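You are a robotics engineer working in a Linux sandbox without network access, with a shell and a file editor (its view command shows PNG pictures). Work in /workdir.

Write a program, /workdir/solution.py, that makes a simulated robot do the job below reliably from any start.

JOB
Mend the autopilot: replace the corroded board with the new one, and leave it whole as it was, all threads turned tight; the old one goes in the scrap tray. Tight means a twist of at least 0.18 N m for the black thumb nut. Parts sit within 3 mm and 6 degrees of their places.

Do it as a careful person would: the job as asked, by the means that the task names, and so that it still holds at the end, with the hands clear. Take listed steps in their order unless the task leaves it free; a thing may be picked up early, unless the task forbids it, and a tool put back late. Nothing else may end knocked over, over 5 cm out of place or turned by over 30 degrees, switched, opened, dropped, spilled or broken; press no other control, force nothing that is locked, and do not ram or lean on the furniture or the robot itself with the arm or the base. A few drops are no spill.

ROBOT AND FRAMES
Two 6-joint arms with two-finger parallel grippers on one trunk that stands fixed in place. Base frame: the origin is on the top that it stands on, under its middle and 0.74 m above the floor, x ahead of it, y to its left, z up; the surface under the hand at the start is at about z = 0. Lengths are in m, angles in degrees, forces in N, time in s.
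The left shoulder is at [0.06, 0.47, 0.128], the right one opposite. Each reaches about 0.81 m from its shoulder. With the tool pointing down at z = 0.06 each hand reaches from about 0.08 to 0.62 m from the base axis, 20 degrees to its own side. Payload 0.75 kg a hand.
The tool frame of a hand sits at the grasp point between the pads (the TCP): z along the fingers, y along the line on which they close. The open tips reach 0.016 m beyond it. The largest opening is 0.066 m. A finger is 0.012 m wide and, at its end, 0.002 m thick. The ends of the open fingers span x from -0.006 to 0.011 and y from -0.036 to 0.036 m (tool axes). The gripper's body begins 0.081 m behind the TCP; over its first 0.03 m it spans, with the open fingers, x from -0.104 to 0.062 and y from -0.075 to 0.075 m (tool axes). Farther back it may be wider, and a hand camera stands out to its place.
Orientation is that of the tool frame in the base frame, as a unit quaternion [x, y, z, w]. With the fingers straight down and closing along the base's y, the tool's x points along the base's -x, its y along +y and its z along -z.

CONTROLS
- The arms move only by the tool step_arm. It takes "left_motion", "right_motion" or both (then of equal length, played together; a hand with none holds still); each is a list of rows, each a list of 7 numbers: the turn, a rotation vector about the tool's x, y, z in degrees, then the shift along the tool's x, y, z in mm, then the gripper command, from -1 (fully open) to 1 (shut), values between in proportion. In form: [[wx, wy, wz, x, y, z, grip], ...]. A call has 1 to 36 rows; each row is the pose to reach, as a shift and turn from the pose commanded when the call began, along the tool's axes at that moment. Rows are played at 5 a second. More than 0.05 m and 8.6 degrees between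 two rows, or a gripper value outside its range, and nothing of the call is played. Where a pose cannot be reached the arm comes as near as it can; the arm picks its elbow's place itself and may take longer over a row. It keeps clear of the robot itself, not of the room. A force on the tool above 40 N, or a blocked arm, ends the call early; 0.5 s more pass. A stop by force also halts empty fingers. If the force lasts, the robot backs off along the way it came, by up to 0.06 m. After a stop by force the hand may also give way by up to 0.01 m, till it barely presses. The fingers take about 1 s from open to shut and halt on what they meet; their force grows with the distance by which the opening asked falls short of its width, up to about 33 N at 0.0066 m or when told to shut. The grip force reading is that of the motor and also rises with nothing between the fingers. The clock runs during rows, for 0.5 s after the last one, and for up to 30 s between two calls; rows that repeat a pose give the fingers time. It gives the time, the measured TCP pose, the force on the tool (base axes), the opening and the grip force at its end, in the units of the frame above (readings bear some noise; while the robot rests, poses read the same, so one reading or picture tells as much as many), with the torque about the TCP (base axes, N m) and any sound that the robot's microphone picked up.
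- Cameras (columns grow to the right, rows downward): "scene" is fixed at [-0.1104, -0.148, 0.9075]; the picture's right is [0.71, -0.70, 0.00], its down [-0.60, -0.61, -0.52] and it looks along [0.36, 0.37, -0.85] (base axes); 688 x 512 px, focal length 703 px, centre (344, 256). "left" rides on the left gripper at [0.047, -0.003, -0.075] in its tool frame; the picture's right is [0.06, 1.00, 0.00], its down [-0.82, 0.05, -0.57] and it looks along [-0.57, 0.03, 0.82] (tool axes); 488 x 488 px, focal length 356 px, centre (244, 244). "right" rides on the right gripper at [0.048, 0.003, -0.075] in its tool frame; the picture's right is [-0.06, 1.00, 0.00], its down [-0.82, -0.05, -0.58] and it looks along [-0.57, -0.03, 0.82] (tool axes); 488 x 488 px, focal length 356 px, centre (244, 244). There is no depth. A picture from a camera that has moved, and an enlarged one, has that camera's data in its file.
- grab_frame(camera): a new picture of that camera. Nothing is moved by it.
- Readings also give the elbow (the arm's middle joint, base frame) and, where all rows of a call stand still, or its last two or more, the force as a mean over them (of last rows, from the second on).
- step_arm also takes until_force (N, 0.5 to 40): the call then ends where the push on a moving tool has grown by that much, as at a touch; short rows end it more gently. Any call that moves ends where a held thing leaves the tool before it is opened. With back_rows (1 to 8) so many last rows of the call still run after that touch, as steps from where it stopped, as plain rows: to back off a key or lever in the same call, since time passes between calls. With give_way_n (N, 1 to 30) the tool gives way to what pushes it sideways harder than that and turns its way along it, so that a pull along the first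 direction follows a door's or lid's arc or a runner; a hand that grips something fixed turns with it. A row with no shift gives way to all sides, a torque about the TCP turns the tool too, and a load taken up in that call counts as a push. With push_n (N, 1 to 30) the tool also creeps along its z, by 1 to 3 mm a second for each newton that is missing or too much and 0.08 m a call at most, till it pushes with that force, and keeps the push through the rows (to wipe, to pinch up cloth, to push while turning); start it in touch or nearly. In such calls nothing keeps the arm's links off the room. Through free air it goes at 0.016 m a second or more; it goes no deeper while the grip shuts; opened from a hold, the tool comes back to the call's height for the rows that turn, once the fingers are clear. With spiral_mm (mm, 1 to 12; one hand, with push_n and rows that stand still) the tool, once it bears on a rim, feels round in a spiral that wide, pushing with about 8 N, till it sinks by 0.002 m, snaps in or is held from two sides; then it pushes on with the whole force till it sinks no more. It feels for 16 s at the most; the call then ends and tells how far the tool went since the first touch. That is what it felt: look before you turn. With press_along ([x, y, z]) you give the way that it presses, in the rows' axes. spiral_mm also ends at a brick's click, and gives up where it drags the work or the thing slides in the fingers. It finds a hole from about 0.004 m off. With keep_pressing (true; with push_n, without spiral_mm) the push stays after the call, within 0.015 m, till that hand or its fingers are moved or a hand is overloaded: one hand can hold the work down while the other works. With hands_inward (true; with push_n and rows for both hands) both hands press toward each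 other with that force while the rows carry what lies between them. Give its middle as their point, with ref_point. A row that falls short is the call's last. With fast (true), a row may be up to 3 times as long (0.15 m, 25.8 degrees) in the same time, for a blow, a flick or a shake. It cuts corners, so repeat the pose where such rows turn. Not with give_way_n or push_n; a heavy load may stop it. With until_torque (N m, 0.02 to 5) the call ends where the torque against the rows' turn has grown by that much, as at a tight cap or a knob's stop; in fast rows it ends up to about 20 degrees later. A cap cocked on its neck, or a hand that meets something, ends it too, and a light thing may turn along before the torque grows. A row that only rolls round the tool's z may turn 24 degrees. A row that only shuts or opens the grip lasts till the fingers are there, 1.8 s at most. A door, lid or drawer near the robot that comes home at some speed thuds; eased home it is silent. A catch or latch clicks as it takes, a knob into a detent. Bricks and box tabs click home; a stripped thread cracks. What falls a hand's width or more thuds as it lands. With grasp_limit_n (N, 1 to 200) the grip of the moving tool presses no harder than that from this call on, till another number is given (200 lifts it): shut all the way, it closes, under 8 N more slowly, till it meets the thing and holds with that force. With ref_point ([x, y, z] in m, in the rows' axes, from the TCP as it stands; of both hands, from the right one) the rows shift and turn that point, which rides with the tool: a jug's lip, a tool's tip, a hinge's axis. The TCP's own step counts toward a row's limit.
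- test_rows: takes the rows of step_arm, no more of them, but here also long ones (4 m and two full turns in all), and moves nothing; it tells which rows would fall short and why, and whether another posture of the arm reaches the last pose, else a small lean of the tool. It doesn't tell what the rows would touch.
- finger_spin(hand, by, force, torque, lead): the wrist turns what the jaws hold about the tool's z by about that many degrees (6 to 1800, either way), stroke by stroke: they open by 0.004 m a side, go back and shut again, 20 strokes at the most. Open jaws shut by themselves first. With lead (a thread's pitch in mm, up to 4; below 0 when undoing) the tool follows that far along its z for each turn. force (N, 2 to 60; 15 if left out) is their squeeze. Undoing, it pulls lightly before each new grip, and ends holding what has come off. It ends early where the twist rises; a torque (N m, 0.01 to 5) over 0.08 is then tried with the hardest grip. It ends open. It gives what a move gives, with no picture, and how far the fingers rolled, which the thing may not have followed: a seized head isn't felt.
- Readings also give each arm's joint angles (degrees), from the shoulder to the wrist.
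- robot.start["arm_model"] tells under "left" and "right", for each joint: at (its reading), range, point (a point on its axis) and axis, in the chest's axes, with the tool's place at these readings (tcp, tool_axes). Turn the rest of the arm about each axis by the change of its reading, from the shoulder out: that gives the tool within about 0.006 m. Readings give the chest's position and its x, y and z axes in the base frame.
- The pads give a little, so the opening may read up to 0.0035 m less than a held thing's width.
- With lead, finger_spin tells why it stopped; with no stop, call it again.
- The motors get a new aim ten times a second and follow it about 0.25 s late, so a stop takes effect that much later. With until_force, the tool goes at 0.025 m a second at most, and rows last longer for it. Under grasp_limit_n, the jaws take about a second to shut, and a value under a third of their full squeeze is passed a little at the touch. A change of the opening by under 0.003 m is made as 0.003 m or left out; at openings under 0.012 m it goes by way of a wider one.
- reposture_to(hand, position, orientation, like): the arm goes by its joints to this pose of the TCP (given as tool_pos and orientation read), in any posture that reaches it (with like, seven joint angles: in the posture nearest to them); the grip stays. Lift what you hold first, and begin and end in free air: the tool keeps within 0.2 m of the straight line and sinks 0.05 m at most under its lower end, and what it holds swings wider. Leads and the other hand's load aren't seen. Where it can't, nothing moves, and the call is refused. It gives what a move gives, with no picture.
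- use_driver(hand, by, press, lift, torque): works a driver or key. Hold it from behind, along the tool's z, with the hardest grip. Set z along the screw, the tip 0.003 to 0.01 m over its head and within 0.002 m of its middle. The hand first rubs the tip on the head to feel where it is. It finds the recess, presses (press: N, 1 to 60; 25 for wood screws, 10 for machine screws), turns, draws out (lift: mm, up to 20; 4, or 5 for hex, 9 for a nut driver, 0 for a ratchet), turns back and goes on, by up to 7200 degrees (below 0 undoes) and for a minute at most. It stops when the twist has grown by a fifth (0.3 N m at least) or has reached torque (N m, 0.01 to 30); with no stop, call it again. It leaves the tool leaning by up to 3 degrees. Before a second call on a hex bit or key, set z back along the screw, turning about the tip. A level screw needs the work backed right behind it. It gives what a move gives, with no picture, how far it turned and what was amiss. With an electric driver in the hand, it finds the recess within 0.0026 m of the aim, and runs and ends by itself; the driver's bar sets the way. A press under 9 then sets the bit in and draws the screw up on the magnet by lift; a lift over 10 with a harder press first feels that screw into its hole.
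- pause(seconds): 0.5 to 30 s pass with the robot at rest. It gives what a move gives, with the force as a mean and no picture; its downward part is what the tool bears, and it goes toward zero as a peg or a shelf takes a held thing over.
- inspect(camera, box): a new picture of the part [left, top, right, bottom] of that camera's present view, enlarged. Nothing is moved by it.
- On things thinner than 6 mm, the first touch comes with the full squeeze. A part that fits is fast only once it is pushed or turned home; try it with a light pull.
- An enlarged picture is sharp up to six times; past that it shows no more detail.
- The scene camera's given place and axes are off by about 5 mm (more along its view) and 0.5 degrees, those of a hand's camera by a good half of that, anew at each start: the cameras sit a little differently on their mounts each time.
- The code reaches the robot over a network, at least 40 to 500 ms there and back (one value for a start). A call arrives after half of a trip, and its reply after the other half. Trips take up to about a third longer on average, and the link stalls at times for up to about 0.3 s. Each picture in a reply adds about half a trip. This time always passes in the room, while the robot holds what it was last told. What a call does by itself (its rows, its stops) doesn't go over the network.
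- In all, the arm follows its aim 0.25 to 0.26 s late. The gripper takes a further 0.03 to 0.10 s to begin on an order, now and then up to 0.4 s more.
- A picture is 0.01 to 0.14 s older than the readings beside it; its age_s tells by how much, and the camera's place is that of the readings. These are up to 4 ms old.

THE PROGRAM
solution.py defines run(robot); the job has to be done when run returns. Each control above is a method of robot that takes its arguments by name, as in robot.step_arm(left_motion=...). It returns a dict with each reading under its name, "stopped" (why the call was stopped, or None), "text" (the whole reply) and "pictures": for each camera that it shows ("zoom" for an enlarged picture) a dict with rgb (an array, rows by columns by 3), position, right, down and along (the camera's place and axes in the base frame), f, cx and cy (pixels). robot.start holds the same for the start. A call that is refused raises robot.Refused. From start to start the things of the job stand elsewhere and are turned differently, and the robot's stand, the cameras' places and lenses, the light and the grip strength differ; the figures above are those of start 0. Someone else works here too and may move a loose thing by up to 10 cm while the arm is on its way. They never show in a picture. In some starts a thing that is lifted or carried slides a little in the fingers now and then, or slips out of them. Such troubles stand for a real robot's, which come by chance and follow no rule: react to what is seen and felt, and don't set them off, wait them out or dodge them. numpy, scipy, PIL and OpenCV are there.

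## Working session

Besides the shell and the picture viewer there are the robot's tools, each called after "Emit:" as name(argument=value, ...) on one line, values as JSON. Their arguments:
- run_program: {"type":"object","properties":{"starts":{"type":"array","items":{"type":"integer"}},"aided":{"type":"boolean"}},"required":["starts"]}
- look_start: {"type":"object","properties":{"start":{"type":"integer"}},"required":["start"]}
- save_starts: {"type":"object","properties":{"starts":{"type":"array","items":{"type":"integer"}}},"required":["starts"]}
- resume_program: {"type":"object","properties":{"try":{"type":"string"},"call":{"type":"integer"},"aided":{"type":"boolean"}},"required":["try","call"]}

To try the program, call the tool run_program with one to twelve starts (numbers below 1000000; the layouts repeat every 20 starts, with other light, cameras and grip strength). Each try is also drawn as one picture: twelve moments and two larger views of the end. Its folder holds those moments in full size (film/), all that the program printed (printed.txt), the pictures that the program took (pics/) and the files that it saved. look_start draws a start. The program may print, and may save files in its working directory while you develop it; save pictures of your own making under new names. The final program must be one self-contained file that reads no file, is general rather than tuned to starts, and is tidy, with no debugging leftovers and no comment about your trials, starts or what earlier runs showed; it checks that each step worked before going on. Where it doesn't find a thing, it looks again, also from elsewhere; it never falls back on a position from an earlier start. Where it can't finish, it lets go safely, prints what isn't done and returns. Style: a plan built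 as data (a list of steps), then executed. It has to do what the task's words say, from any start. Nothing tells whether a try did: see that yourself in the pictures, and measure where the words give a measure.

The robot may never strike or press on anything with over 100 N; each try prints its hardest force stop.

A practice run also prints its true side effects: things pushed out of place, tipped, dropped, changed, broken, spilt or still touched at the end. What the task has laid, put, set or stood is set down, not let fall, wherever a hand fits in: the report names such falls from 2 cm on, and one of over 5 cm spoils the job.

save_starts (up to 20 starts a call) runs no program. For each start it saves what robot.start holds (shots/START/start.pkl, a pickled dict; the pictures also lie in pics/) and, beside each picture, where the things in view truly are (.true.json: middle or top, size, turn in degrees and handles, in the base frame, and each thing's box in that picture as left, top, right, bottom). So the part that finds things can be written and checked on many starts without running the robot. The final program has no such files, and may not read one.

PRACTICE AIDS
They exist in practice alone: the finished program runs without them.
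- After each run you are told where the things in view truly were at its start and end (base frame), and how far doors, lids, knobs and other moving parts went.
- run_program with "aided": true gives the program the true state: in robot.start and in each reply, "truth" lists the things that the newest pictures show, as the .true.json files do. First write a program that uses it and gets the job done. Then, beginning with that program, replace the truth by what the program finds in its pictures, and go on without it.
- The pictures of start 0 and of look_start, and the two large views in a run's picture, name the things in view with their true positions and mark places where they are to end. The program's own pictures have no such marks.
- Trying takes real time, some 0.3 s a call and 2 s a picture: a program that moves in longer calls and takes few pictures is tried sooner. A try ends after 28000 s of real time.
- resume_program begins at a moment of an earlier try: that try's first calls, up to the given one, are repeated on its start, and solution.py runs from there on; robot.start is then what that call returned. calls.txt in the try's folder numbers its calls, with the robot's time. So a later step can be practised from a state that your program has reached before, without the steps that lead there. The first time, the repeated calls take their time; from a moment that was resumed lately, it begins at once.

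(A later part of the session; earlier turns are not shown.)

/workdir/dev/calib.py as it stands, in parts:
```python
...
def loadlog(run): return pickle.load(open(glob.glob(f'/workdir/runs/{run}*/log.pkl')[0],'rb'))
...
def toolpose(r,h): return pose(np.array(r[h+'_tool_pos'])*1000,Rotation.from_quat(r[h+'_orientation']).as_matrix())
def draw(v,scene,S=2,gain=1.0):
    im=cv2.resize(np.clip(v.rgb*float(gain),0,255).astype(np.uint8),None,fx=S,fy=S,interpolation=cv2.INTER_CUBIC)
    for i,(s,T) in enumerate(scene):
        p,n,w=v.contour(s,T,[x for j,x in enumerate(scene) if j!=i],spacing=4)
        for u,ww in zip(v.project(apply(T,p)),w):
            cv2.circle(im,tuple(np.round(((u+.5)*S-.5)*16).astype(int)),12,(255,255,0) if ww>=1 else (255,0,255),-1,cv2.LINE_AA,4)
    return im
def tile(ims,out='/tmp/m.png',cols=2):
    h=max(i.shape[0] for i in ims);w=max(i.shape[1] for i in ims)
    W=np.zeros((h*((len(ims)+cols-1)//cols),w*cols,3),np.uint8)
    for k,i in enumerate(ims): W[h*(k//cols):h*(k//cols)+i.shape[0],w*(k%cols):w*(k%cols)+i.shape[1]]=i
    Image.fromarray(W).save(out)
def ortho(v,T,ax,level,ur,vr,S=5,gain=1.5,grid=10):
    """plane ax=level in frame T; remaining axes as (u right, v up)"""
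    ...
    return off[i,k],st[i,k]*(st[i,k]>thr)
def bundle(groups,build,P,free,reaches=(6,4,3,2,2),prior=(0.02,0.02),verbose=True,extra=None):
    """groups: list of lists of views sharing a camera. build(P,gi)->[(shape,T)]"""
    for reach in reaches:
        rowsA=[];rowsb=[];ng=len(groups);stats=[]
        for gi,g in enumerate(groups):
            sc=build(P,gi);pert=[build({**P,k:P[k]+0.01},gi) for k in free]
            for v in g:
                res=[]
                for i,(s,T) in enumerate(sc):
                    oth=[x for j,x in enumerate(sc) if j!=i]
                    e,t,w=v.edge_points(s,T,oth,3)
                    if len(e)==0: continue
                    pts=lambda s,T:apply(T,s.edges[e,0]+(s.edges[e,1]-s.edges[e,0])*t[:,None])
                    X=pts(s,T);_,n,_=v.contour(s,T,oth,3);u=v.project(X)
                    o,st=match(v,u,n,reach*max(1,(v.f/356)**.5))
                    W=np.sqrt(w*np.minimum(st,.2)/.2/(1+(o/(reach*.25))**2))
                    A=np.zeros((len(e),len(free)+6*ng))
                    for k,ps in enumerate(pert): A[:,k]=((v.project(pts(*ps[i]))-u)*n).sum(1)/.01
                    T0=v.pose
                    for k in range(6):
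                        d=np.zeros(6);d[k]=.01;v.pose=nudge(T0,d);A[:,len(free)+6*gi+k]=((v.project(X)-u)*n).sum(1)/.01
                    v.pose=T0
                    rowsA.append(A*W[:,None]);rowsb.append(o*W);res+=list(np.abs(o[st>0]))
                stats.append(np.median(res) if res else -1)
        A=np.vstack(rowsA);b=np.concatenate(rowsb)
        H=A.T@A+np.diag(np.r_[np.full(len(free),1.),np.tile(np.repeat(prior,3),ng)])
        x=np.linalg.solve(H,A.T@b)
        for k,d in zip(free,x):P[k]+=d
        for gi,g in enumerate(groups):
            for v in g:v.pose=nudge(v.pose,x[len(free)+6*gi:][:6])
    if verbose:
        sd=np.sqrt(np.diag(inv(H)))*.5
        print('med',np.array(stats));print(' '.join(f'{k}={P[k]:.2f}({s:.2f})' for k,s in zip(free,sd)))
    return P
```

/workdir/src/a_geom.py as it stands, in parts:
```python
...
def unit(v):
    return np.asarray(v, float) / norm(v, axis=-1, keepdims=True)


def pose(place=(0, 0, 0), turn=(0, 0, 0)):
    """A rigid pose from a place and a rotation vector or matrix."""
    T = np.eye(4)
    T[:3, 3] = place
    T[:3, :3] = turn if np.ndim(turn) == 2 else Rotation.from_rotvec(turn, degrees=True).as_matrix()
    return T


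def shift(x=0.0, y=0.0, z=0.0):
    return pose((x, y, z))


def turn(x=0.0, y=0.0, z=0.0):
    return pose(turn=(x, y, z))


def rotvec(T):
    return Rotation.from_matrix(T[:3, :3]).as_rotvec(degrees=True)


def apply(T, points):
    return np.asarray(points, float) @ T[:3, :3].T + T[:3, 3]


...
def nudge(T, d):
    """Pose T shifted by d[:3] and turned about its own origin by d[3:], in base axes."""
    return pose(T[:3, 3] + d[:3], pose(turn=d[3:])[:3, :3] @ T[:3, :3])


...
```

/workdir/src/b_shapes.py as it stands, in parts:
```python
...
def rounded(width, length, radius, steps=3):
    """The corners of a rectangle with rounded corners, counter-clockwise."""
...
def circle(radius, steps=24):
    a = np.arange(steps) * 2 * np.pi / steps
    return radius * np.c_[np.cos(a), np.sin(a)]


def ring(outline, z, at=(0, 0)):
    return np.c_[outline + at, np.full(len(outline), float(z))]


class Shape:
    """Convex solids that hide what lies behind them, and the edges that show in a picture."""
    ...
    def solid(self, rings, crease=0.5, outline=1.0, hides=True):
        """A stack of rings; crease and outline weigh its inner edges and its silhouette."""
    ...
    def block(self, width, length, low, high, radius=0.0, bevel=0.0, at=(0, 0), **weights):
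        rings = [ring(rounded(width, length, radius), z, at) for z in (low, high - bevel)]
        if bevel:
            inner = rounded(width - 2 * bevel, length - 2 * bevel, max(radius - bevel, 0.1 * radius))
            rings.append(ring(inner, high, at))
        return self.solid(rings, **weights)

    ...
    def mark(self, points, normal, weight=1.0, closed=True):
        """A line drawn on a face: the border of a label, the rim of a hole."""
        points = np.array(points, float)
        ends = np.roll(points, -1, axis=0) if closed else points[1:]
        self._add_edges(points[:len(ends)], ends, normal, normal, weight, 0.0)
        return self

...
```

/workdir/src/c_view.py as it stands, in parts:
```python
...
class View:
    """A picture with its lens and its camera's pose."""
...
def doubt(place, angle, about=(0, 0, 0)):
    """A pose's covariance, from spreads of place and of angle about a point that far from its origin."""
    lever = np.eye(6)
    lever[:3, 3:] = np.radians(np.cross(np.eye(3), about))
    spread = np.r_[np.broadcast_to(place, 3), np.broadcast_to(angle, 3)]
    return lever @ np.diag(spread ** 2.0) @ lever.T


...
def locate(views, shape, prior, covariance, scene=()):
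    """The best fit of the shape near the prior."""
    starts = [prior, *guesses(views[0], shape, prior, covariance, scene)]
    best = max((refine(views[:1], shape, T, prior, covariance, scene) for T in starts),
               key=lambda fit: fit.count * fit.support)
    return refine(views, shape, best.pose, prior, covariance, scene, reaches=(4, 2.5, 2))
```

View /tmp/m.png

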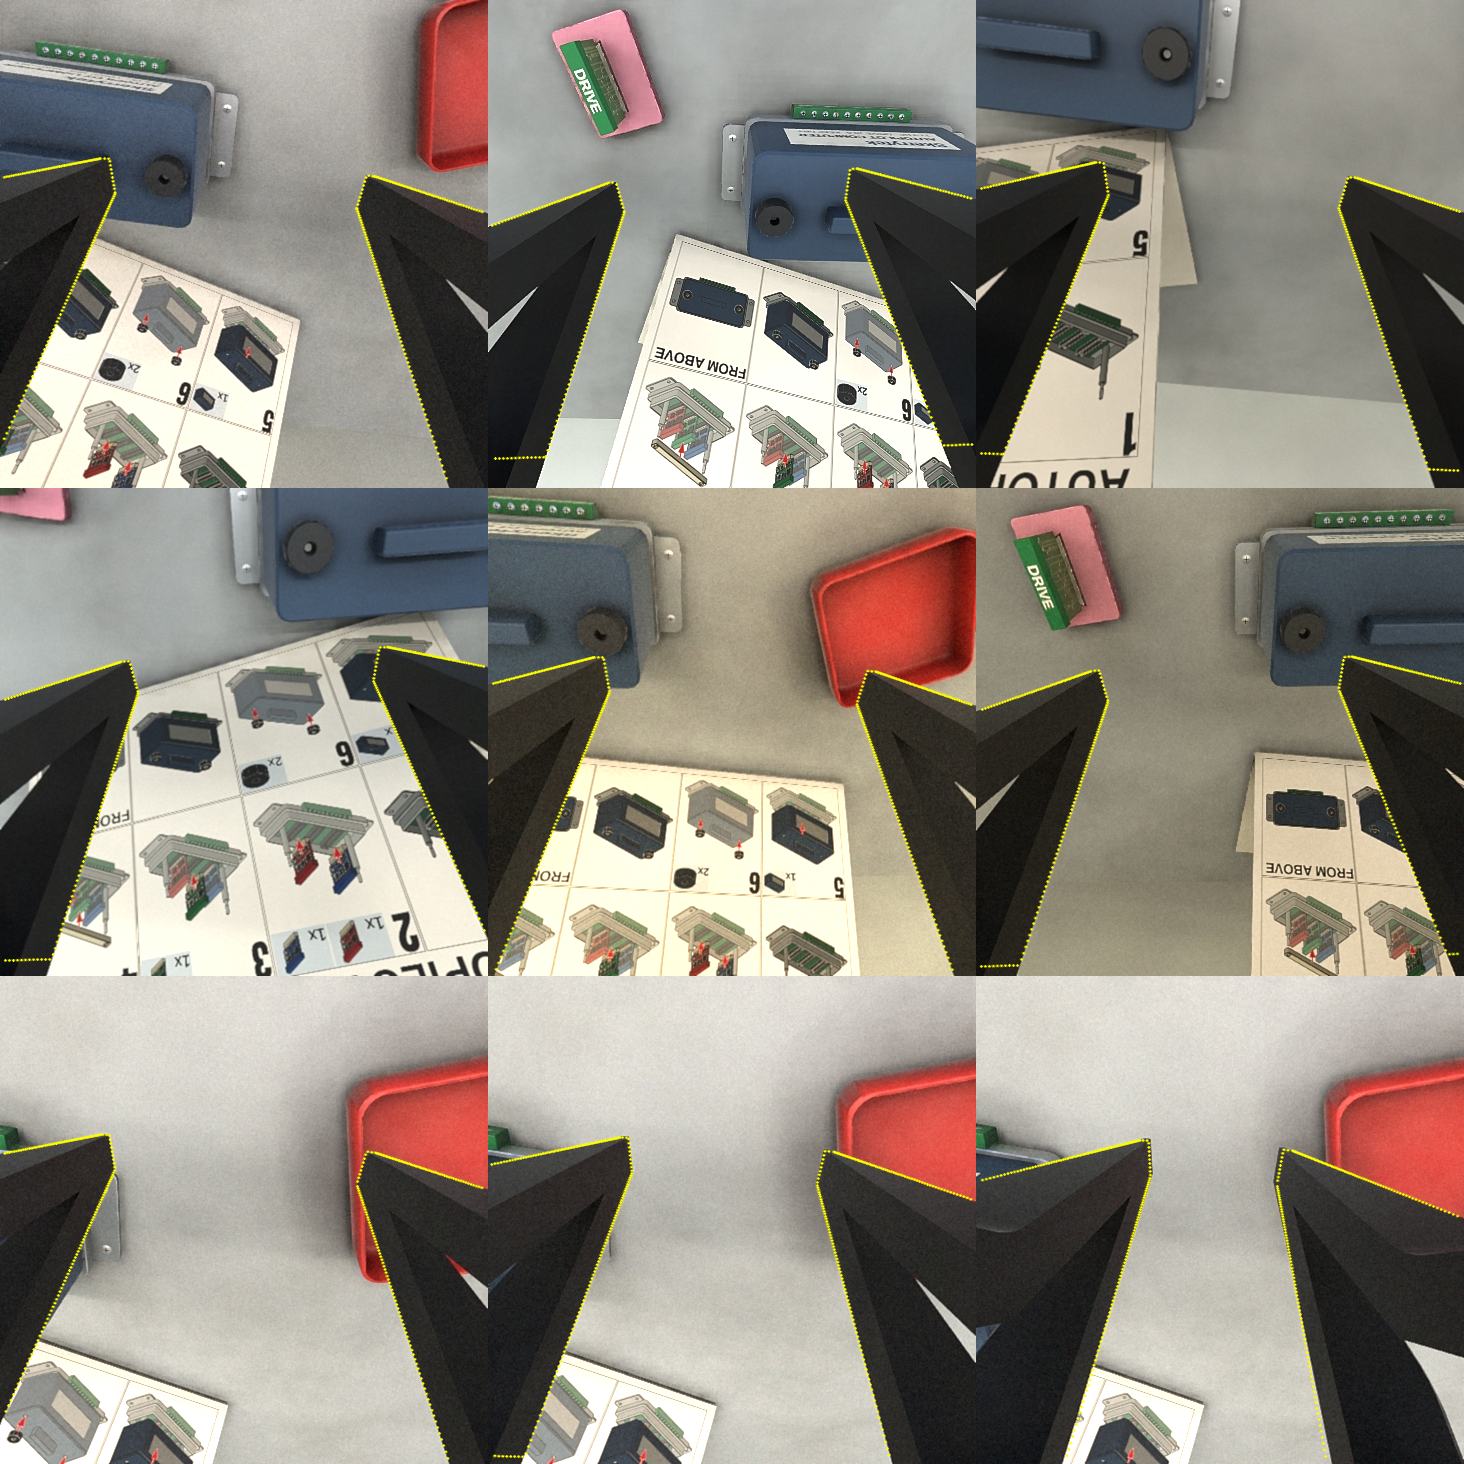

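```bash
cd /workdir; python3 - <<'EOF'
s=open('dev/calib.py').read()
s=s.replace("""            sc=build(P,gi);pert=[build({**P,k:P[k]+0.01},gi) for k in free]
            for v in g:
""","""            for v in g:
                sc=build(P,v);pert=[build({**P,k:P[k]+0.01},v) for k in free]
""")
s=s.replace("x=np.linalg.solve(H,A.T@b)","""anchor=np.r_[np.zeros(len(free)),np.concatenate([np.repeat(prior,3)*gap(g[0].pose,g[0].given) if hasattr(g[0],'given') else np.zeros(6) for g in groups])]
        x=np.linalg.solve(H,A.T@b+anchor)""")
s=s.replace("np.full(len(free),1.)","np.full(len(free),damp)").replace("extra=None","damp=.3")
open('dev/calib.py','w').write(s)
EOF
cat > /tmp/a.py <<'EOF'
exec(open('dev/calib.py').read())
groups,ops,P=pickle.load(open('/tmp/fing.pkl','rb'))
G=pickle.load(open('/tmp/G4.pkl','rb'))
def fingers(P,op):
    s=Shape()
    for sg in (-1,1):
        def r(z,xa,xb,ya,yb): return ring(rounded(xb-xa,yb-ya,0),z,((xa+xb)/2,sg*(op/2+(ya+yb)/2)))
        s.solid([r(-60,P['xa2'],P['xb2'],P['y1'],P['y2']),r(P['zt'],P['xa'],P['xb'],P['y0'],P['y0']+P['th'])],crease=0)
    return s
for k,k0 in (('xa2','xa'),('xb2','xb'),('y1','y0'),('y2','th')): P[k]=P[k0]+(P[k]-P[k0])*73/63
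for g,o in zip(groups,ops): g[0].op=o
v=G[8][0];groups.append([v]);
for g in groups[40:]: g[0].pose=groups[0][0].pose.copy();groups[0].append(g[0])
groups=groups[:40]
print([v.op for v in groups[0]])
for reaches in [(10,8,6,4),(3,3,2,2)]:
  bundle(groups,lambda P,v:[(fingers(P,v.op),np.eye(4))],P,list(P),reaches=reaches,prior=(.1,10))
tile([draw(v,[(fingers(P,v.op),np.eye(4))],1,1.5) for v in groups[0][1:]],cols=4)
D=np.array([gap(g[0].given,g[0].pose) for g in groups]);print(D[::2].mean(0),D[::2].std(0),D[1::2].mean(0),D[1::2].std(0))
D=np.array([np.r_[g[0].pose[:3,3],rotvec(g[0].pose)] for g in groups]);print(D[::2].mean(0),D[::2].std(0),D[1::2].mean(0),D[1::2].std(0))
D=np.array([np.r_[g[0].given[:3,3],rotvec(g[0].given)] for g in groups]);print(D[::2].mean(0),D[::2].std(0),D[1::2].mean(0),D[1::2].std(0))
pickle.dump((groups,P),open('/tmp/fing2.pkl','wb'))
EOF
time python3 /tmp/a.py
```

```text
[66, 66.10000000000001, 50.2, 33.099999999999994, 16.0]
med [0.22 0.12 0.15 0.19 0.31 0.04 0.12 0.15 0.09 0.07 0.07 0.07 0.12 0.33 0.08 0.04 0.06 0.13 0.08 0.05 0.07 0.06 0.07 0.08 0.06 0.08 0.07 0.08 0.3  0.05 0.05 0.07 0.08 0.05 0.14 0.4  0.08 0.04 0.09
 0.06 0.07 0.06 0.07 0.07]
zt=13.80(0.24) xa=-1.18(0.22) xb=8.71(0.22) y0=-0.02(0.02) th=1.84(0.04) xa2=-27.53(0.24) xb2=23.76(0.23) y1=7.28(0.04) y2=33.32(0.21)
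med [0.23 0.11 0.17 0.09 0.16 0.05 0.09 0.14 0.09 0.06 0.06 0.07 0.08 0.12 0.08 0.04 0.06 0.1  0.06 0.05 0.07 0.05 0.07 0.08 0.07 0.07 0.06 0.06 0.06 0.06 0.05 0.06 0.08 0.04 0.1  0.1  0.07 0.05 0.07
 0.05 0.06 0.06 0.07 0.07]
zt=13.81(0.24) xa=-1.24(0.22) xb=8.65(0.22) y0=-0.04(0.02) th=1.78(0.04) xa2=-27.91(0.24) xb2=23.56(0.23) y1=7.42(0.04) y2=33.85(0.23)
[ 0.01 -0.03 -0.01 -0.18 -0.02 -0.11] [2.24 2.   3.   0.25 0.21 0.38] [-0.01 -0.33  0.01  0.14  0.02  0.05] [2.09 1.45 2.89 0.19 0.18 0.27]
[ 47.56  -2.99 -75.06 -28.25 -26.31  83.57] [2.25 1.87 3.   0.3  0.3  0.33] [ 47.54   2.73 -75.7  -26.76 -28.64  90.24] [1.71 1.23 2.85 0.15 0.26 0.23]
[ 47.56  -2.95 -75.05 -28.08 -26.46  83.62] [0.48 0.33 0.15 0.06 0.06 0.07] [ 47.55   3.06 -75.71 -26.89 -28.53  90.24] [0.81 0.62 0.16 0.06 0.09 0.09]
real	0m8.186s
user	0m8.614s
sys	0m0.837s
```

View /tmp/m.png

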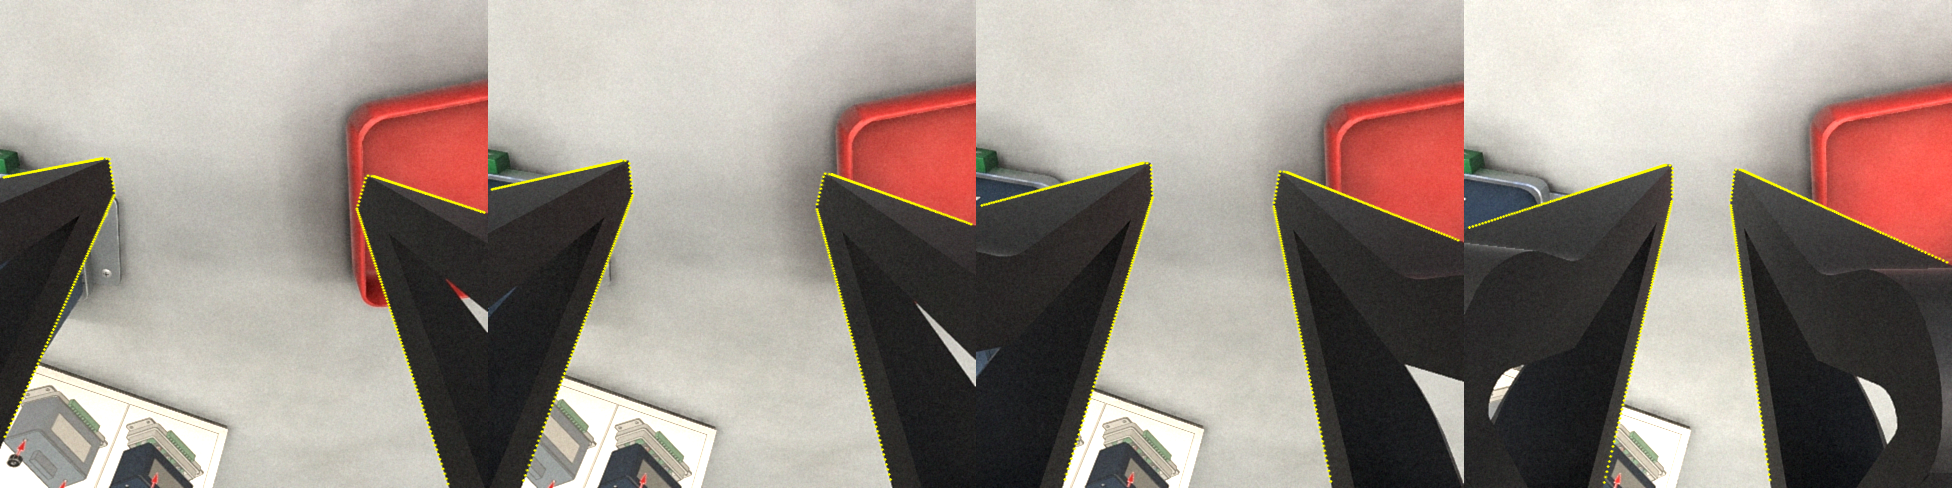

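```bash
cd /workdir; cat > src/d_models.py <<'EOF'


# ---------------------------------------------------------------- the things

def fingers(opening, margin=0.0):
    """Both fingers in the tool frame; with a margin, all that the gripper may hide."""
    shape = Shape()
    for side in (-1, 1):
        def section(z, x0, x1, y0, y1):
            outline = rounded(x1 - x0 + 2 * margin, y1 - y0 + 2 * margin, 0)
            return ring(outline, z, ((x0 + x1) / 2, side * (opening + y0 + y1) / 2))
        shape.solid([section(-60, -27.9, 23.56, 7.42, 33.85), section(13.8 + margin, -1.24, 8.65, -0.04, 1.74)], crease=0)
    return shape
EOF
cat >> dev/calib.py <<'EOF'
def mount_from(start,h):
    v=View(start['pictures'][h]);v.pose=inv(toolpose(start,h))@v.pose
    f=locate([v],fingers(start[h+'_opening']*1000),np.eye(4),doubt(3,.3,v.pose[:3,3]))
    return inv(f.pose)@v.pose
def groups_of(run):
    L=loadlog(run);G=[];M={h:mount_from(L[0][2],h) for h in HANDS};last=None;prev={}
    for i,(n,k,r) in enumerate(L):
        if 'left_tool_pos' in r: last=r;prev={}
        if n in('grab_frame','inspect'):
            h=k['camera'];v=View(list(r['pictures'].values())[0]);v.h=h;v.call=i;v.truth=r.get('truth');v.read=v.pose.copy();v.r={a:b for a,b in last.items() if a not in('pictures','text')}
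            if h!='scene':
                v.tool=toolpose(last,h);v.op=last[h+'_opening']*1000;v.mount=M[h];v.pose=v.tool@M[h]
                v.blockers=[(fingers(v.op,.8),inv(M[h]))]
            if h in prev: prev[h].append(v)
            else: prev[h]=[v];G.append(prev[h])
    return G
def camfit(g,shape,T,sig=(6,4),scene=()):
    f=locate(g,shape,T,doubt(*sig,g[0].pose[:3,3]-T[:3,3]),scene)
    for v in g:v.pose=T@inv(f.pose)@v.pose
    return f
EOF
cat > /tmp/a.py <<'EOF'
exec(open('dev/calib.py').read())
import time
G=groups_of('004')[:5]
s=Shape().block(94,188,16,104,10,1.5).block(12,70,104,124,2,1).rod(14,104,120,at=(0,76)).rod(14,104,120,at=(0,-76))
T=shift(360,50,0)
for g in G:
    t=time.time();f=camfit(g,s,T);print(f.support,f.count,gap(g[0].tool,g[0].pose@inv(g[0].mount)),time.time()-t)
pickle.dump(G,open('/tmp/G4.pkl','wb'))
tile([draw(g[0],[(s,T)],1) for g in G]+[draw(G[3][1],[(s,T)],1)],cols=3)
tile([ortho(G[0][1],T,0,-47,(-100,100),(0,110),4),ortho(G[0][1],T,2,14,(-80,-30),(-65,65),4),ortho(G[2][1],T,2,3,(-60,60),(70,130),6),ortho(G[4][1],T,2,16,(-70,60),(40,130),5)],'/tmp/m2.png',2)
EOF
time python3 /tmp/a.py
```

```text
0.7126702781953029 478.91442694724356 [-3.98 -1.74  0.66 -2.51  2.4   4.11] 1.2308454513549805
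0.6160781282337886 600.9842140920608 [-3.82 -2.31  0.12 -2.64  2.03  4.33] 2.3237109184265137
0.6612436425811872 601.0704711062991 [-2.71 -2.94 -0.26 -2.7   1.51  4.28] 1.8182189464569092
0.6271422452893415 661.6350687802552 [-3.98 -0.44 -3.08 -2.86  0.88  3.83] 2.4639322757720947
0.6128841842675306 398.6811618660286 [ 3.44 -4.25 -0.41 -3.34  2.18  5.09] 2.515281915664673
real	0m13.900s
user	0m13.736s
sys	0m0.289s
```

View /tmp/m.png

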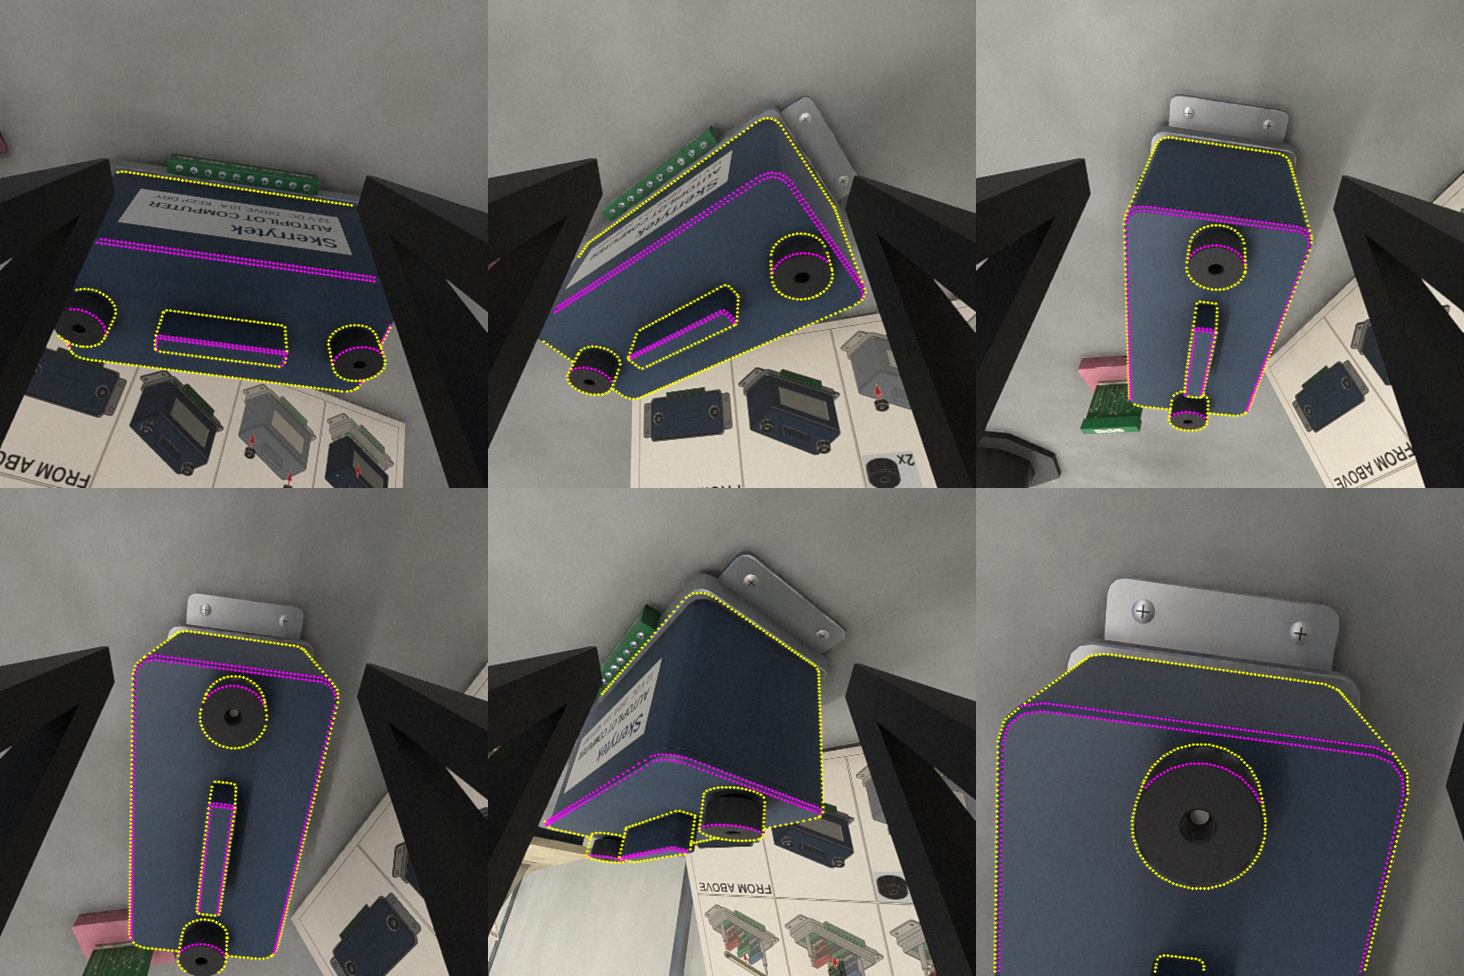

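View /tmp/m2.png

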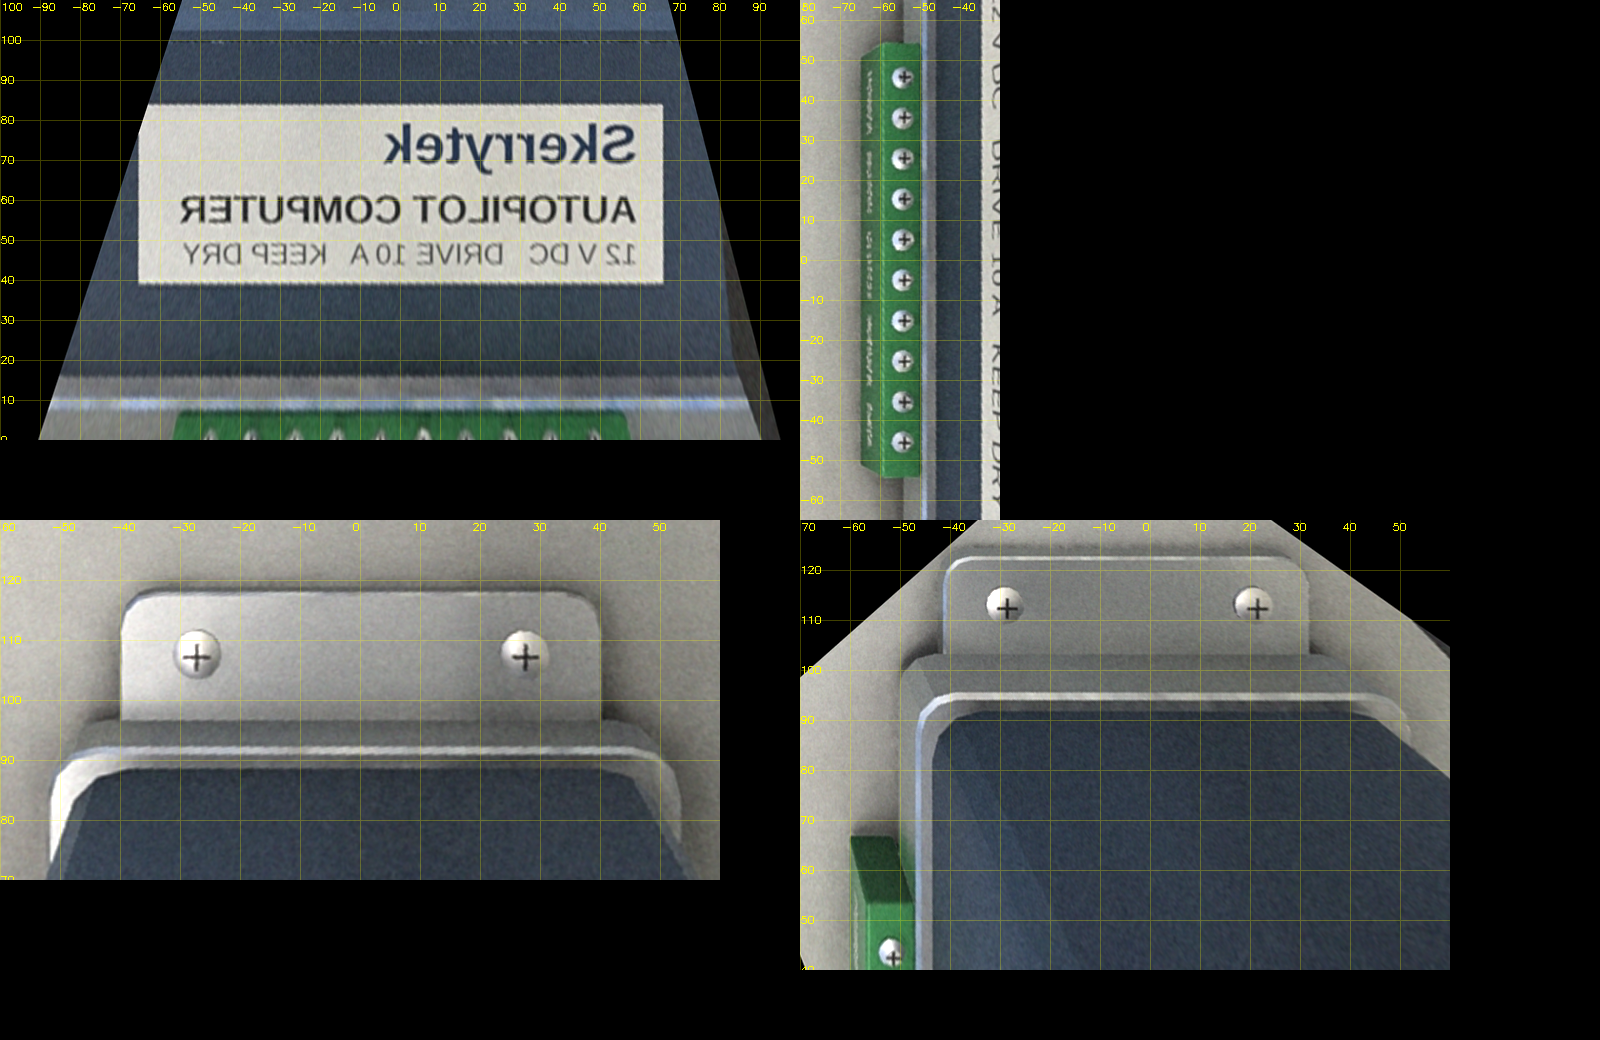

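```bash
cd /workdir; cat > src/e_chain.py <<'EOF'


# ---------------------------------------------------------------- the arms' joints

JOINTS = [0, 1, 3, 4, 5, 6]


def read_pose(reply, hand):
    return pose(np.array(reply[hand + "_tool_pos"]) * 1000, Rotation.from_quat(reply[hand + "_orientation"]).as_matrix())


class Chain:
    """The kinematics of one arm."""

    def __init__(self, start, hand):
        model = start["arm_model"][hand]
        chest = pose(np.array(start["chest position"]) * 1000,
                     Rotation.from_matrix(np.transpose(start["chest axes"])).as_matrix())
        self.zero = np.array(model["at"])[JOINTS]
        self.limits = np.array(model["range"])[JOINTS]
        self.points = apply(chest, np.array(model["point"])[JOINTS] * 1000)
        self.axes = unit(np.array(model["axis"])[JOINTS] @ chest[:3, :3].T)
        self.tool = chest @ pose(np.array(model["tcp"]) * 1000,
                                 Rotation.from_matrix(np.transpose(model["tool_axes"])).as_matrix())

    def frames(self, q):
        """The tool's pose, and each joint's point and axis."""
        T, points, axes = np.eye(4), [], []
        turns = Rotation.from_rotvec(self.axes * (q - self.zero)[:, None], degrees=True).as_matrix()
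        for point, axis, R in zip(self.points, self.axes, turns):
            points.append(apply(T, point))
            axes.append(T[:3, :3] @ axis)
            T = T @ pose(point - R @ point, R)
        return T @ self.tool, np.array(points), np.array(axes)

    def forward(self, q):
        return self.frames(q)[0]

    def jacobian(self, q):
        T, points, axes = self.frames(q)
        return np.vstack([np.radians(np.cross(axes, T[:3, 3] - points)).T, axes.T])

    def solve(self, goal, q):
        """The joint angles near q that reach the goal, or None."""
        for _ in range(40):
            miss = gap(self.forward(q), goal)
            if np.abs(miss).max() < 1e-3:
                return q
            step = np.linalg.lstsq(self.jacobian(q), miss, rcond=1e-4)[0]
            q = q + step * min(1.0, 20 / np.abs(step).max())
        return None
EOF
cat > dev/rec.py <<'EOF'

import pickle
LOG=[]
class Rec:
    def __init__(s,robot): s.r=robot; s.start=robot.start; s.Refused=robot.Refused; s.last=robot.start; LOG.append(('start',{},robot.start))
    def __getattr__(s,n):
        def f(**k):
            r=getattr(s.r,n)(**k); LOG.append((n,k,r))
            if 'left_tool_pos' in r: s.last=r
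            return r
        return f
def save(): pickle.dump(LOG,open('log.pkl','wb'))
np.set_printoptions(precision=2,suppress=True,linewidth=200)
DOWN=turn(y=180)
def show(r,h):
    T=read_pose(r,h);print(r['time'],h,np.round(T[:3,3],1),np.round(rotvec(T@DOWN),1),'F',r[h+'_ft_force'],r[h+'_torque'],'op',r[h+'_opening'],r[h+'_gripper_force'],r['stopped'])
EOF
cat > dev/e3.py <<'EOF'
def run(robot):
    R=Rec(robot);rng=np.random.default_rng(0)
    try:
      for h,sg in (('left',1),('right',-1)):
        K=Chain(R.start,h)
        def rep(h,T):
            return R.reposture_to(hand=h,position=list(T[:3,3]/1000),orientation=list(Rotation.from_matrix(T[:3,:3]).as_quat()))
        o='right' if h=='left' else 'left'
        rep(o,shift(250,-350*sg,250)@DOWN)
        C=[shift(350,50+sg*125,165)@turn(z=-90*sg)@DOWN]
        r=rep(h,C[0]);R.grab_frame(camera=h)
        q0=K.solve(C[0],np.array(r[h+'_joint angles'])[JOINTS])
        def play(qs):
            rows=[]
            for q in qs:
                D=inv(C[0])@K.forward(q);rows.append([*map(float,rotvec(D)),*map(float,D[:3,3]),-1])
            C[0]=K.forward(qs[-1]);r=R.step_arm(**{h+'_motion':rows});LOG[-1][1]['qc']=qs[-1];return r
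        q=q0.copy()
        for d in [1]*7+[-1]*14+[1]*7:
            q=q+0.25*d;play([q]);R.grab_frame(camera=h)
        H=np.array([.38,.65,.5,.4,.5,.35])
        for i in range(8):
            q=q0+rng.normal(0,.4,6)
            play([q+H*a for a in (1.5,-1.5,1.2,-1.2,.9,-.9,.6,-.6,.3,0,0)]);R.grab_frame(camera=h)
        for i in range(8):
            q=q0+rng.normal(0,.4,6)
            play([q+H*a for a in (-1.8,-1.8,0,.6,1,1)]);R.grab_frame(camera=h)
        for x,y,z,yaw,lx,ly in [(340,110,190,-30,0,0),(300,90,190,0,0,0),(310,60,200,30,-10,0),(350,160,160,-60,0,0),(350,160,160,-120,0,0),(370,130,170,-140,0,0),(340,70,200,-90,10,0),(350,170,120,-90,-25,0),(330,40,190,90,-20,0),(330,60,170,90,-30,10),(240,60,140,0,0,-20),(200,150,130,-30,-10,-30),(220,200,150,-45,-15,-15),(330,120,250,-90,0,10)]:
            T=shift(x,50+sg*y,z)@turn(x=lx*sg,y=ly)@turn(z=yaw*sg)@DOWN
            try: r=rep(h,T);R.grab_frame(camera=h);show(r,h)
            except R.Refused as e: print(e)
    finally: save()
EOF
cat src/[a-e]_*.py dev/rec.py dev/e3.py > solution.py
```

```text
(no output)
```

Emit:
run_program(starts=[2], aided=true)

```text
start 2: the program ran to its end; ended at 186 s after 237 calls; force stops 0; side effects: none; picture: runs/005_start2/film.png
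truly, at the start (base frame, m): autopilot cover middle [0.36, 0.0, 0.07], turned -90.0 degrees; new board middle [0.339, -0.262, 0.038], turned -82.0 degrees; black thumb nut middle [0.36, 0.076, 0.112], turned -90.0 degrees; black thumb nut middle [0.36, -0.076, 0.112], turned -90.0 degrees; scrap tray top [0.38, 0.314, 0.004], turned -67.0 degrees; board stand middle [0.339, -0.262, 0.008], turned -82.0 degrees; scrap tray middle [0.38, 0.314, 0.018], turned -67.0 degrees; leaflet middle [0.666, 0.104, 0.133], turned -97.0 degrees
truly, at the end (base frame, m): autopilot cover middle [0.36, 0.0, 0.07], turned -90.0 degrees; new board middle [0.339, -0.262, 0.038], turned -82.0 degrees; black thumb nut middle [0.36, 0.076, 0.112], turned -90.0 degrees; black thumb nut middle [0.36, -0.076, 0.112], turned -92.0 degrees; scrap tray top [0.38, 0.314, 0.004], turned -67.0 degrees; scrap tray middle [0.38, 0.314, 0.018], turned -67.0 degrees; board stand middle [0.339, -0.262, 0.008], turned -82.0 degrees; leaflet middle [0.666, 0.104, 0.133], turned -97.0 degrees
0.1] [-0.06, -0.05, 0.1] op 0.0661 0.0 None
78.0 left [368.3 184.3 161.9] [  -0.7    1.3 -139.6] F [-5.0, 4.5, -2.6] [-0.07, -0.13, 0.07] op 0.0661 0.0 None
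79.6 left [338.9 122.1 190.8] [  8.    9.4 -90.2] F [-4.8, 7.9, -2.6] [-0.12, 0.03, -0.06] op 0.0661 0.1 None
81.5 left [348.7 219.7 110.6] [-20.  -17.7 -88.6] F [4.6, -3.9, 0.9] [0.11, 0.03, 0.03] op 0.0661 0.1 None
85.1 left [329.2  94.6 180.4] [-14.2  15.7  89. ] F [-4.0, 5.7, -2.4] [-0.05, -0.06, -0.03] op 0.0661 0.1 None
86.4 left [329.8 109.8 157.2] [-13.8  30.9  87.9] F [4.1, -5.7, 0.4] [0.08, 0.04, 0.03] op 0.0661 0.0 None
88.3 left [240.4 110.8 129.5] [  1.  -19.1   0.7] F [0.7, -5.9, -0.3] [-0.11, 0.09, 0.06] op 0.0661 0.0 None
89.8 left [200.4 201.1 124.6] [ -1.1 -31.  -28.5] F [0.8, -4.9, 0.2] [0.02, 0.02, 0.13] op 0.0661 0.1 None
91.5 left [218.8 250.3 145.6] [ -7.7 -19.5 -44.4] F [0.8, -3.7, 1.6] [0.09, 0.0, 0.04] op 0.0661 0.1 None
93.7 left [327.7 171.  242.2] [ -7.5   9.3 -89.4] F [-4.7, 4.8, -3.8] [0.01, -0.14, 0.08] op 0.0661 0.1 None
163.8 right [340.8 -63.6 179.7] [-0.9  1.3 30.1] F [-4.5, -7.3, -2.6] [0.0, -0.04, 0.09] op 0.0661 0.1 None
165.2 right [302.2 -40.  174.7] [-1.6  1.   0.5] F [5.7, 8.4, 2.6] [-0.07, 0.05, 0.13] op 0.0661 0.1 None
166.5 right [306.8 -11.3 181.9] [  7.1   2.9 -29.4] F [-2.6, -3.9, -4.3] [-0.1, 0.01, 0.09] op 0.0661 0.0 None
168.7 right [ 348.3 -107.8  145.3] [-0.8  1.9 59.7] F [5.9, 7.3, 1.6] [-0.07, 0.1, -0.07] op 0.0661 0.1 None
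170.3 right [ 348.  -108.8  145.4] [  0.1   2.2 119.7] F [4.5, 6.0, 1.1] [-0.07, 0.09, -0.06] op 0.0661 0.1 None
171.6 right [368.5 -82.7 160.2] [  0.6   1.9 139.5] F [-6.5, -7.2, -2.9] [0.0, -0.13, -0.07] op 0.0661 0.1 None
it found no way there; nothing moved
173.3 right [ 347.3 -119.3  107. ] [ 19.4 -17.7  89.3] F [5.6, 5.6, -1.2] [-0.09, -0.01, 0.14] op 0.0661 0.1 None
176.9 right [330.7   6.2 178.4] [ 13.9  15.3 -89.1] F [-4.5, -8.4, -4.0] [0.05, -0.04, 0.08] op 0.0661 0.0 None
178.2 right [330.3  -9.7 151. ] [ 13.1  30.6 -88. ] F [6.9, 7.7, 0.5] [-0.1, 0.05, -0.03] op 0.0661 0.1 None
180.0 right [240.3 -10.8 129.4] [ -0.9 -19.5  -0.7] F [1.5, 3.7, 0.1] [0.11, 0.04, -0.04] op 0.0661 0.0 None
181.7 right [ 201.5 -101.1  120.6] [  0.7 -31.2  28.6] F [0.4, 6.8, -0.1] [-0.03, 0.06, -0.1] op 0.0661 0.1 None
183.1 right [ 218.5 -149.4  142.4] [  7.1 -19.3  44.4] F [1.7, 6.0, 0.7] [-0.08, -0.03, -0.06] op 0.0661 0.1 None
185.7 right [327.9 -69.6 240.6] [ 7.3  9.2 89.2] F [-8.0, -9.3, -6.4] [0.05, -0.07, -0.12] op 0.0661 0.0 None
```

```bash
cd /workdir; cat > dev/pm.py <<'EOF'
PA=dict(cr=10,cb=1.5,hw=12,hl=70,hr=2,hb=1,nr=14,nh=3.5,ly=65.5,l0=39.5,l1=84,lx=-47.1,tx=-61,ty=54,tz=14,tb=.7,fw=80,fl=236,fz=3,fr=8,bw=100,bl=194,br=12,bb=1,sx=27.5,sy=107.5,sr=4,sz=3.5,nb=.5)
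def label(P): return [(P['lx'],-P['ly'],P['l0']),(P['lx'],P['ly'],P['l0']),(P['lx'],P['ly'],P['l1']),(P['lx'],-P['ly'],P['l1'])]
def closed(P):
    s=Shape().block(94,188,16,104,P['cr'],P['cb'],crease=.3).block(P['hw'],P['hl'],104,124,P['hr'],P['hb'],crease=.3,outline=.5)
    s.mark(label(P),(-1,0,0),1.5)
    for y in (-76,76):
        s.rod(P['nr'],104,120,at=(0,y)).mark(ring(circle(P['nh']),120,(0,y)),UP)
    s.block(-50-P['tx'],2*P['ty'],0,P['tz'],at=((P['tx']-50)/2,0))
    s.block(P['fw'],P['fl'],0,P['fz'],P['fr'],crease=0,outline=.5).block(P['bw'],P['bl'],0,16,P['br'],P['bb'],crease=.2,outline=.5)
    for a in (-1,1):
        for b in (-1,1): s.mark(ring(circle(P['sr'],12),P['sz'],(a*P['sx'],b*P['sy'])),UP,.5)
    return s
EOF
cat > /tmp/a.py <<'EOF'
exec(open('dev/calib.py').read());exec(open('dev/pm.py').read())
G4=pickle.load(open('/tmp/G4.pkl','rb'))
for g in G4:
    for v in g:v.T=shift(360,50,0)
bundle(G4,lambda P,v:[(closed(P),v.T)],PA,list(PA),reaches=(4,3,2,2))
G=groups_of('005');s=closed(PA);T=shift(360,0,0)
E={}
for g in G:
    v=g[0];v.T=T
    if v.h in E: v.pose=nudge(v.tool,E[v.h])@v.mount
    f=camfit(g,s,T,(4,2) if v.h in E else (6,4));v.support=f.support;v.count=f.count
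    if f.support>.45:E[v.h]=gap(v.tool,v.pose@inv(v.mount))
pickle.dump(G,open('/tmp/G5.pkl','wb'))
print(np.array([g[0].support for g in G]))
sel=G4+[g for g in G[45:59]+G[104:] if g[0].support>.45]
bundle(sel,lambda P,v:[(closed(P),v.T)],PA,list(PA),reaches=(3,2,2))
pickle.dump(PA,open('dev/PA.pkl','wb'))
EOF
time python3 /tmp/a.py
```

```text
med [0.25 0.12 0.35 0.26 0.45 0.27 0.34 0.32 0.53 0.74]
cr=9.99(0.03) cb=1.92(0.01) hw=11.92(0.07) hl=70.20(0.11) hr=1.60(0.21) hb=0.65(0.05) nr=13.49(0.01) nh=3.28(0.02) ly=65.33(0.02) l0=39.64(0.05) l1=84.45(0.04) lx=-47.38(0.02) tx=-60.08(0.02) ty=53.73(0.03) tz=14.67(0.04) tb=0.70(0.91) fw=79.37(0.12) fl=235.77(0.05) fz=4.40(0.28) fr=6.87(0.15) bw=100.34(0.04) bl=194.15(0.05) br=12.08(0.12) bb=0.88(0.02) sx=27.26(0.91) sy=107.76(0.91) sr=3.89(0.91) sz=3.88(0.91) nb=0.50(0.91)
[0.7  0.71 0.68 0.69 0.71 0.68 0.66 0.67 0.67 0.65 0.68 0.71 0.69 0.69 0.7  0.68 0.67 0.7  0.68 0.68 0.69 0.68 0.68 0.7  0.68 0.69 0.68 0.66 0.7  0.68 0.68 0.69 0.7  0.68 0.7  0.7  0.68 0.69 0.69
 0.68 0.69 0.67 0.69 0.68 0.7  0.78 0.83 0.72 0.66 0.71 0.71 0.7  0.73 0.78 0.69 0.81 0.73 0.78 0.69 0.72 0.71 0.71 0.69 0.67 0.66 0.65 0.67 0.67 0.67 0.65 0.66 0.67 0.68 0.68 0.69 0.69 0.73 0.71
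 0.71 0.71 0.73 0.72 0.75 0.74 0.74 0.75 0.69 0.7  0.72 0.72 0.7  0.73 0.7  0.72 0.71 0.69 0.72 0.71 0.74 0.72 0.69 0.7  0.72 0.7  0.7  0.78 0.76 0.68 0.71 0.75 0.76 0.73 0.75 0.84 0.81 0.8  0.75]
med [0.24 0.11 0.33 0.23 0.37 0.21 0.31 0.22 0.52 0.51 0.29 0.26 0.36 0.49 0.54 0.36 0.37 0.44 0.15 0.27 0.28 0.35 0.3  0.43 0.5  0.27 0.34 0.44 0.34 0.27 0.2  0.31 0.41 0.24 0.29 0.32 0.23]
cr=10.06(0.02) cb=1.98(0.01) hw=12.27(0.03) hl=70.09(0.05) hr=1.60(0.10) hb=0.63(0.02) nr=13.33(0.01) nh=3.26(0.01) ly=65.29(0.02) l0=39.65(0.03) l1=84.42(0.02) lx=-47.40(0.01) tx=-59.96(0.01) ty=53.73(0.02) tz=14.62(0.03) tb=0.70(0.91) fw=79.49(0.06) fl=235.53(0.04) fz=4.07(0.11) fr=6.48(0.11) bw=100.28(0.03) bl=194.20(0.04) br=11.32(0.09) bb=0.91(0.02) sx=27.26(0.91) sy=107.76(0.91) sr=3.89(0.91) sz=3.88(0.91) nb=0.50(0.91)
real	3m53.968s
user	3m51.676s
sys	0m3.095s
```

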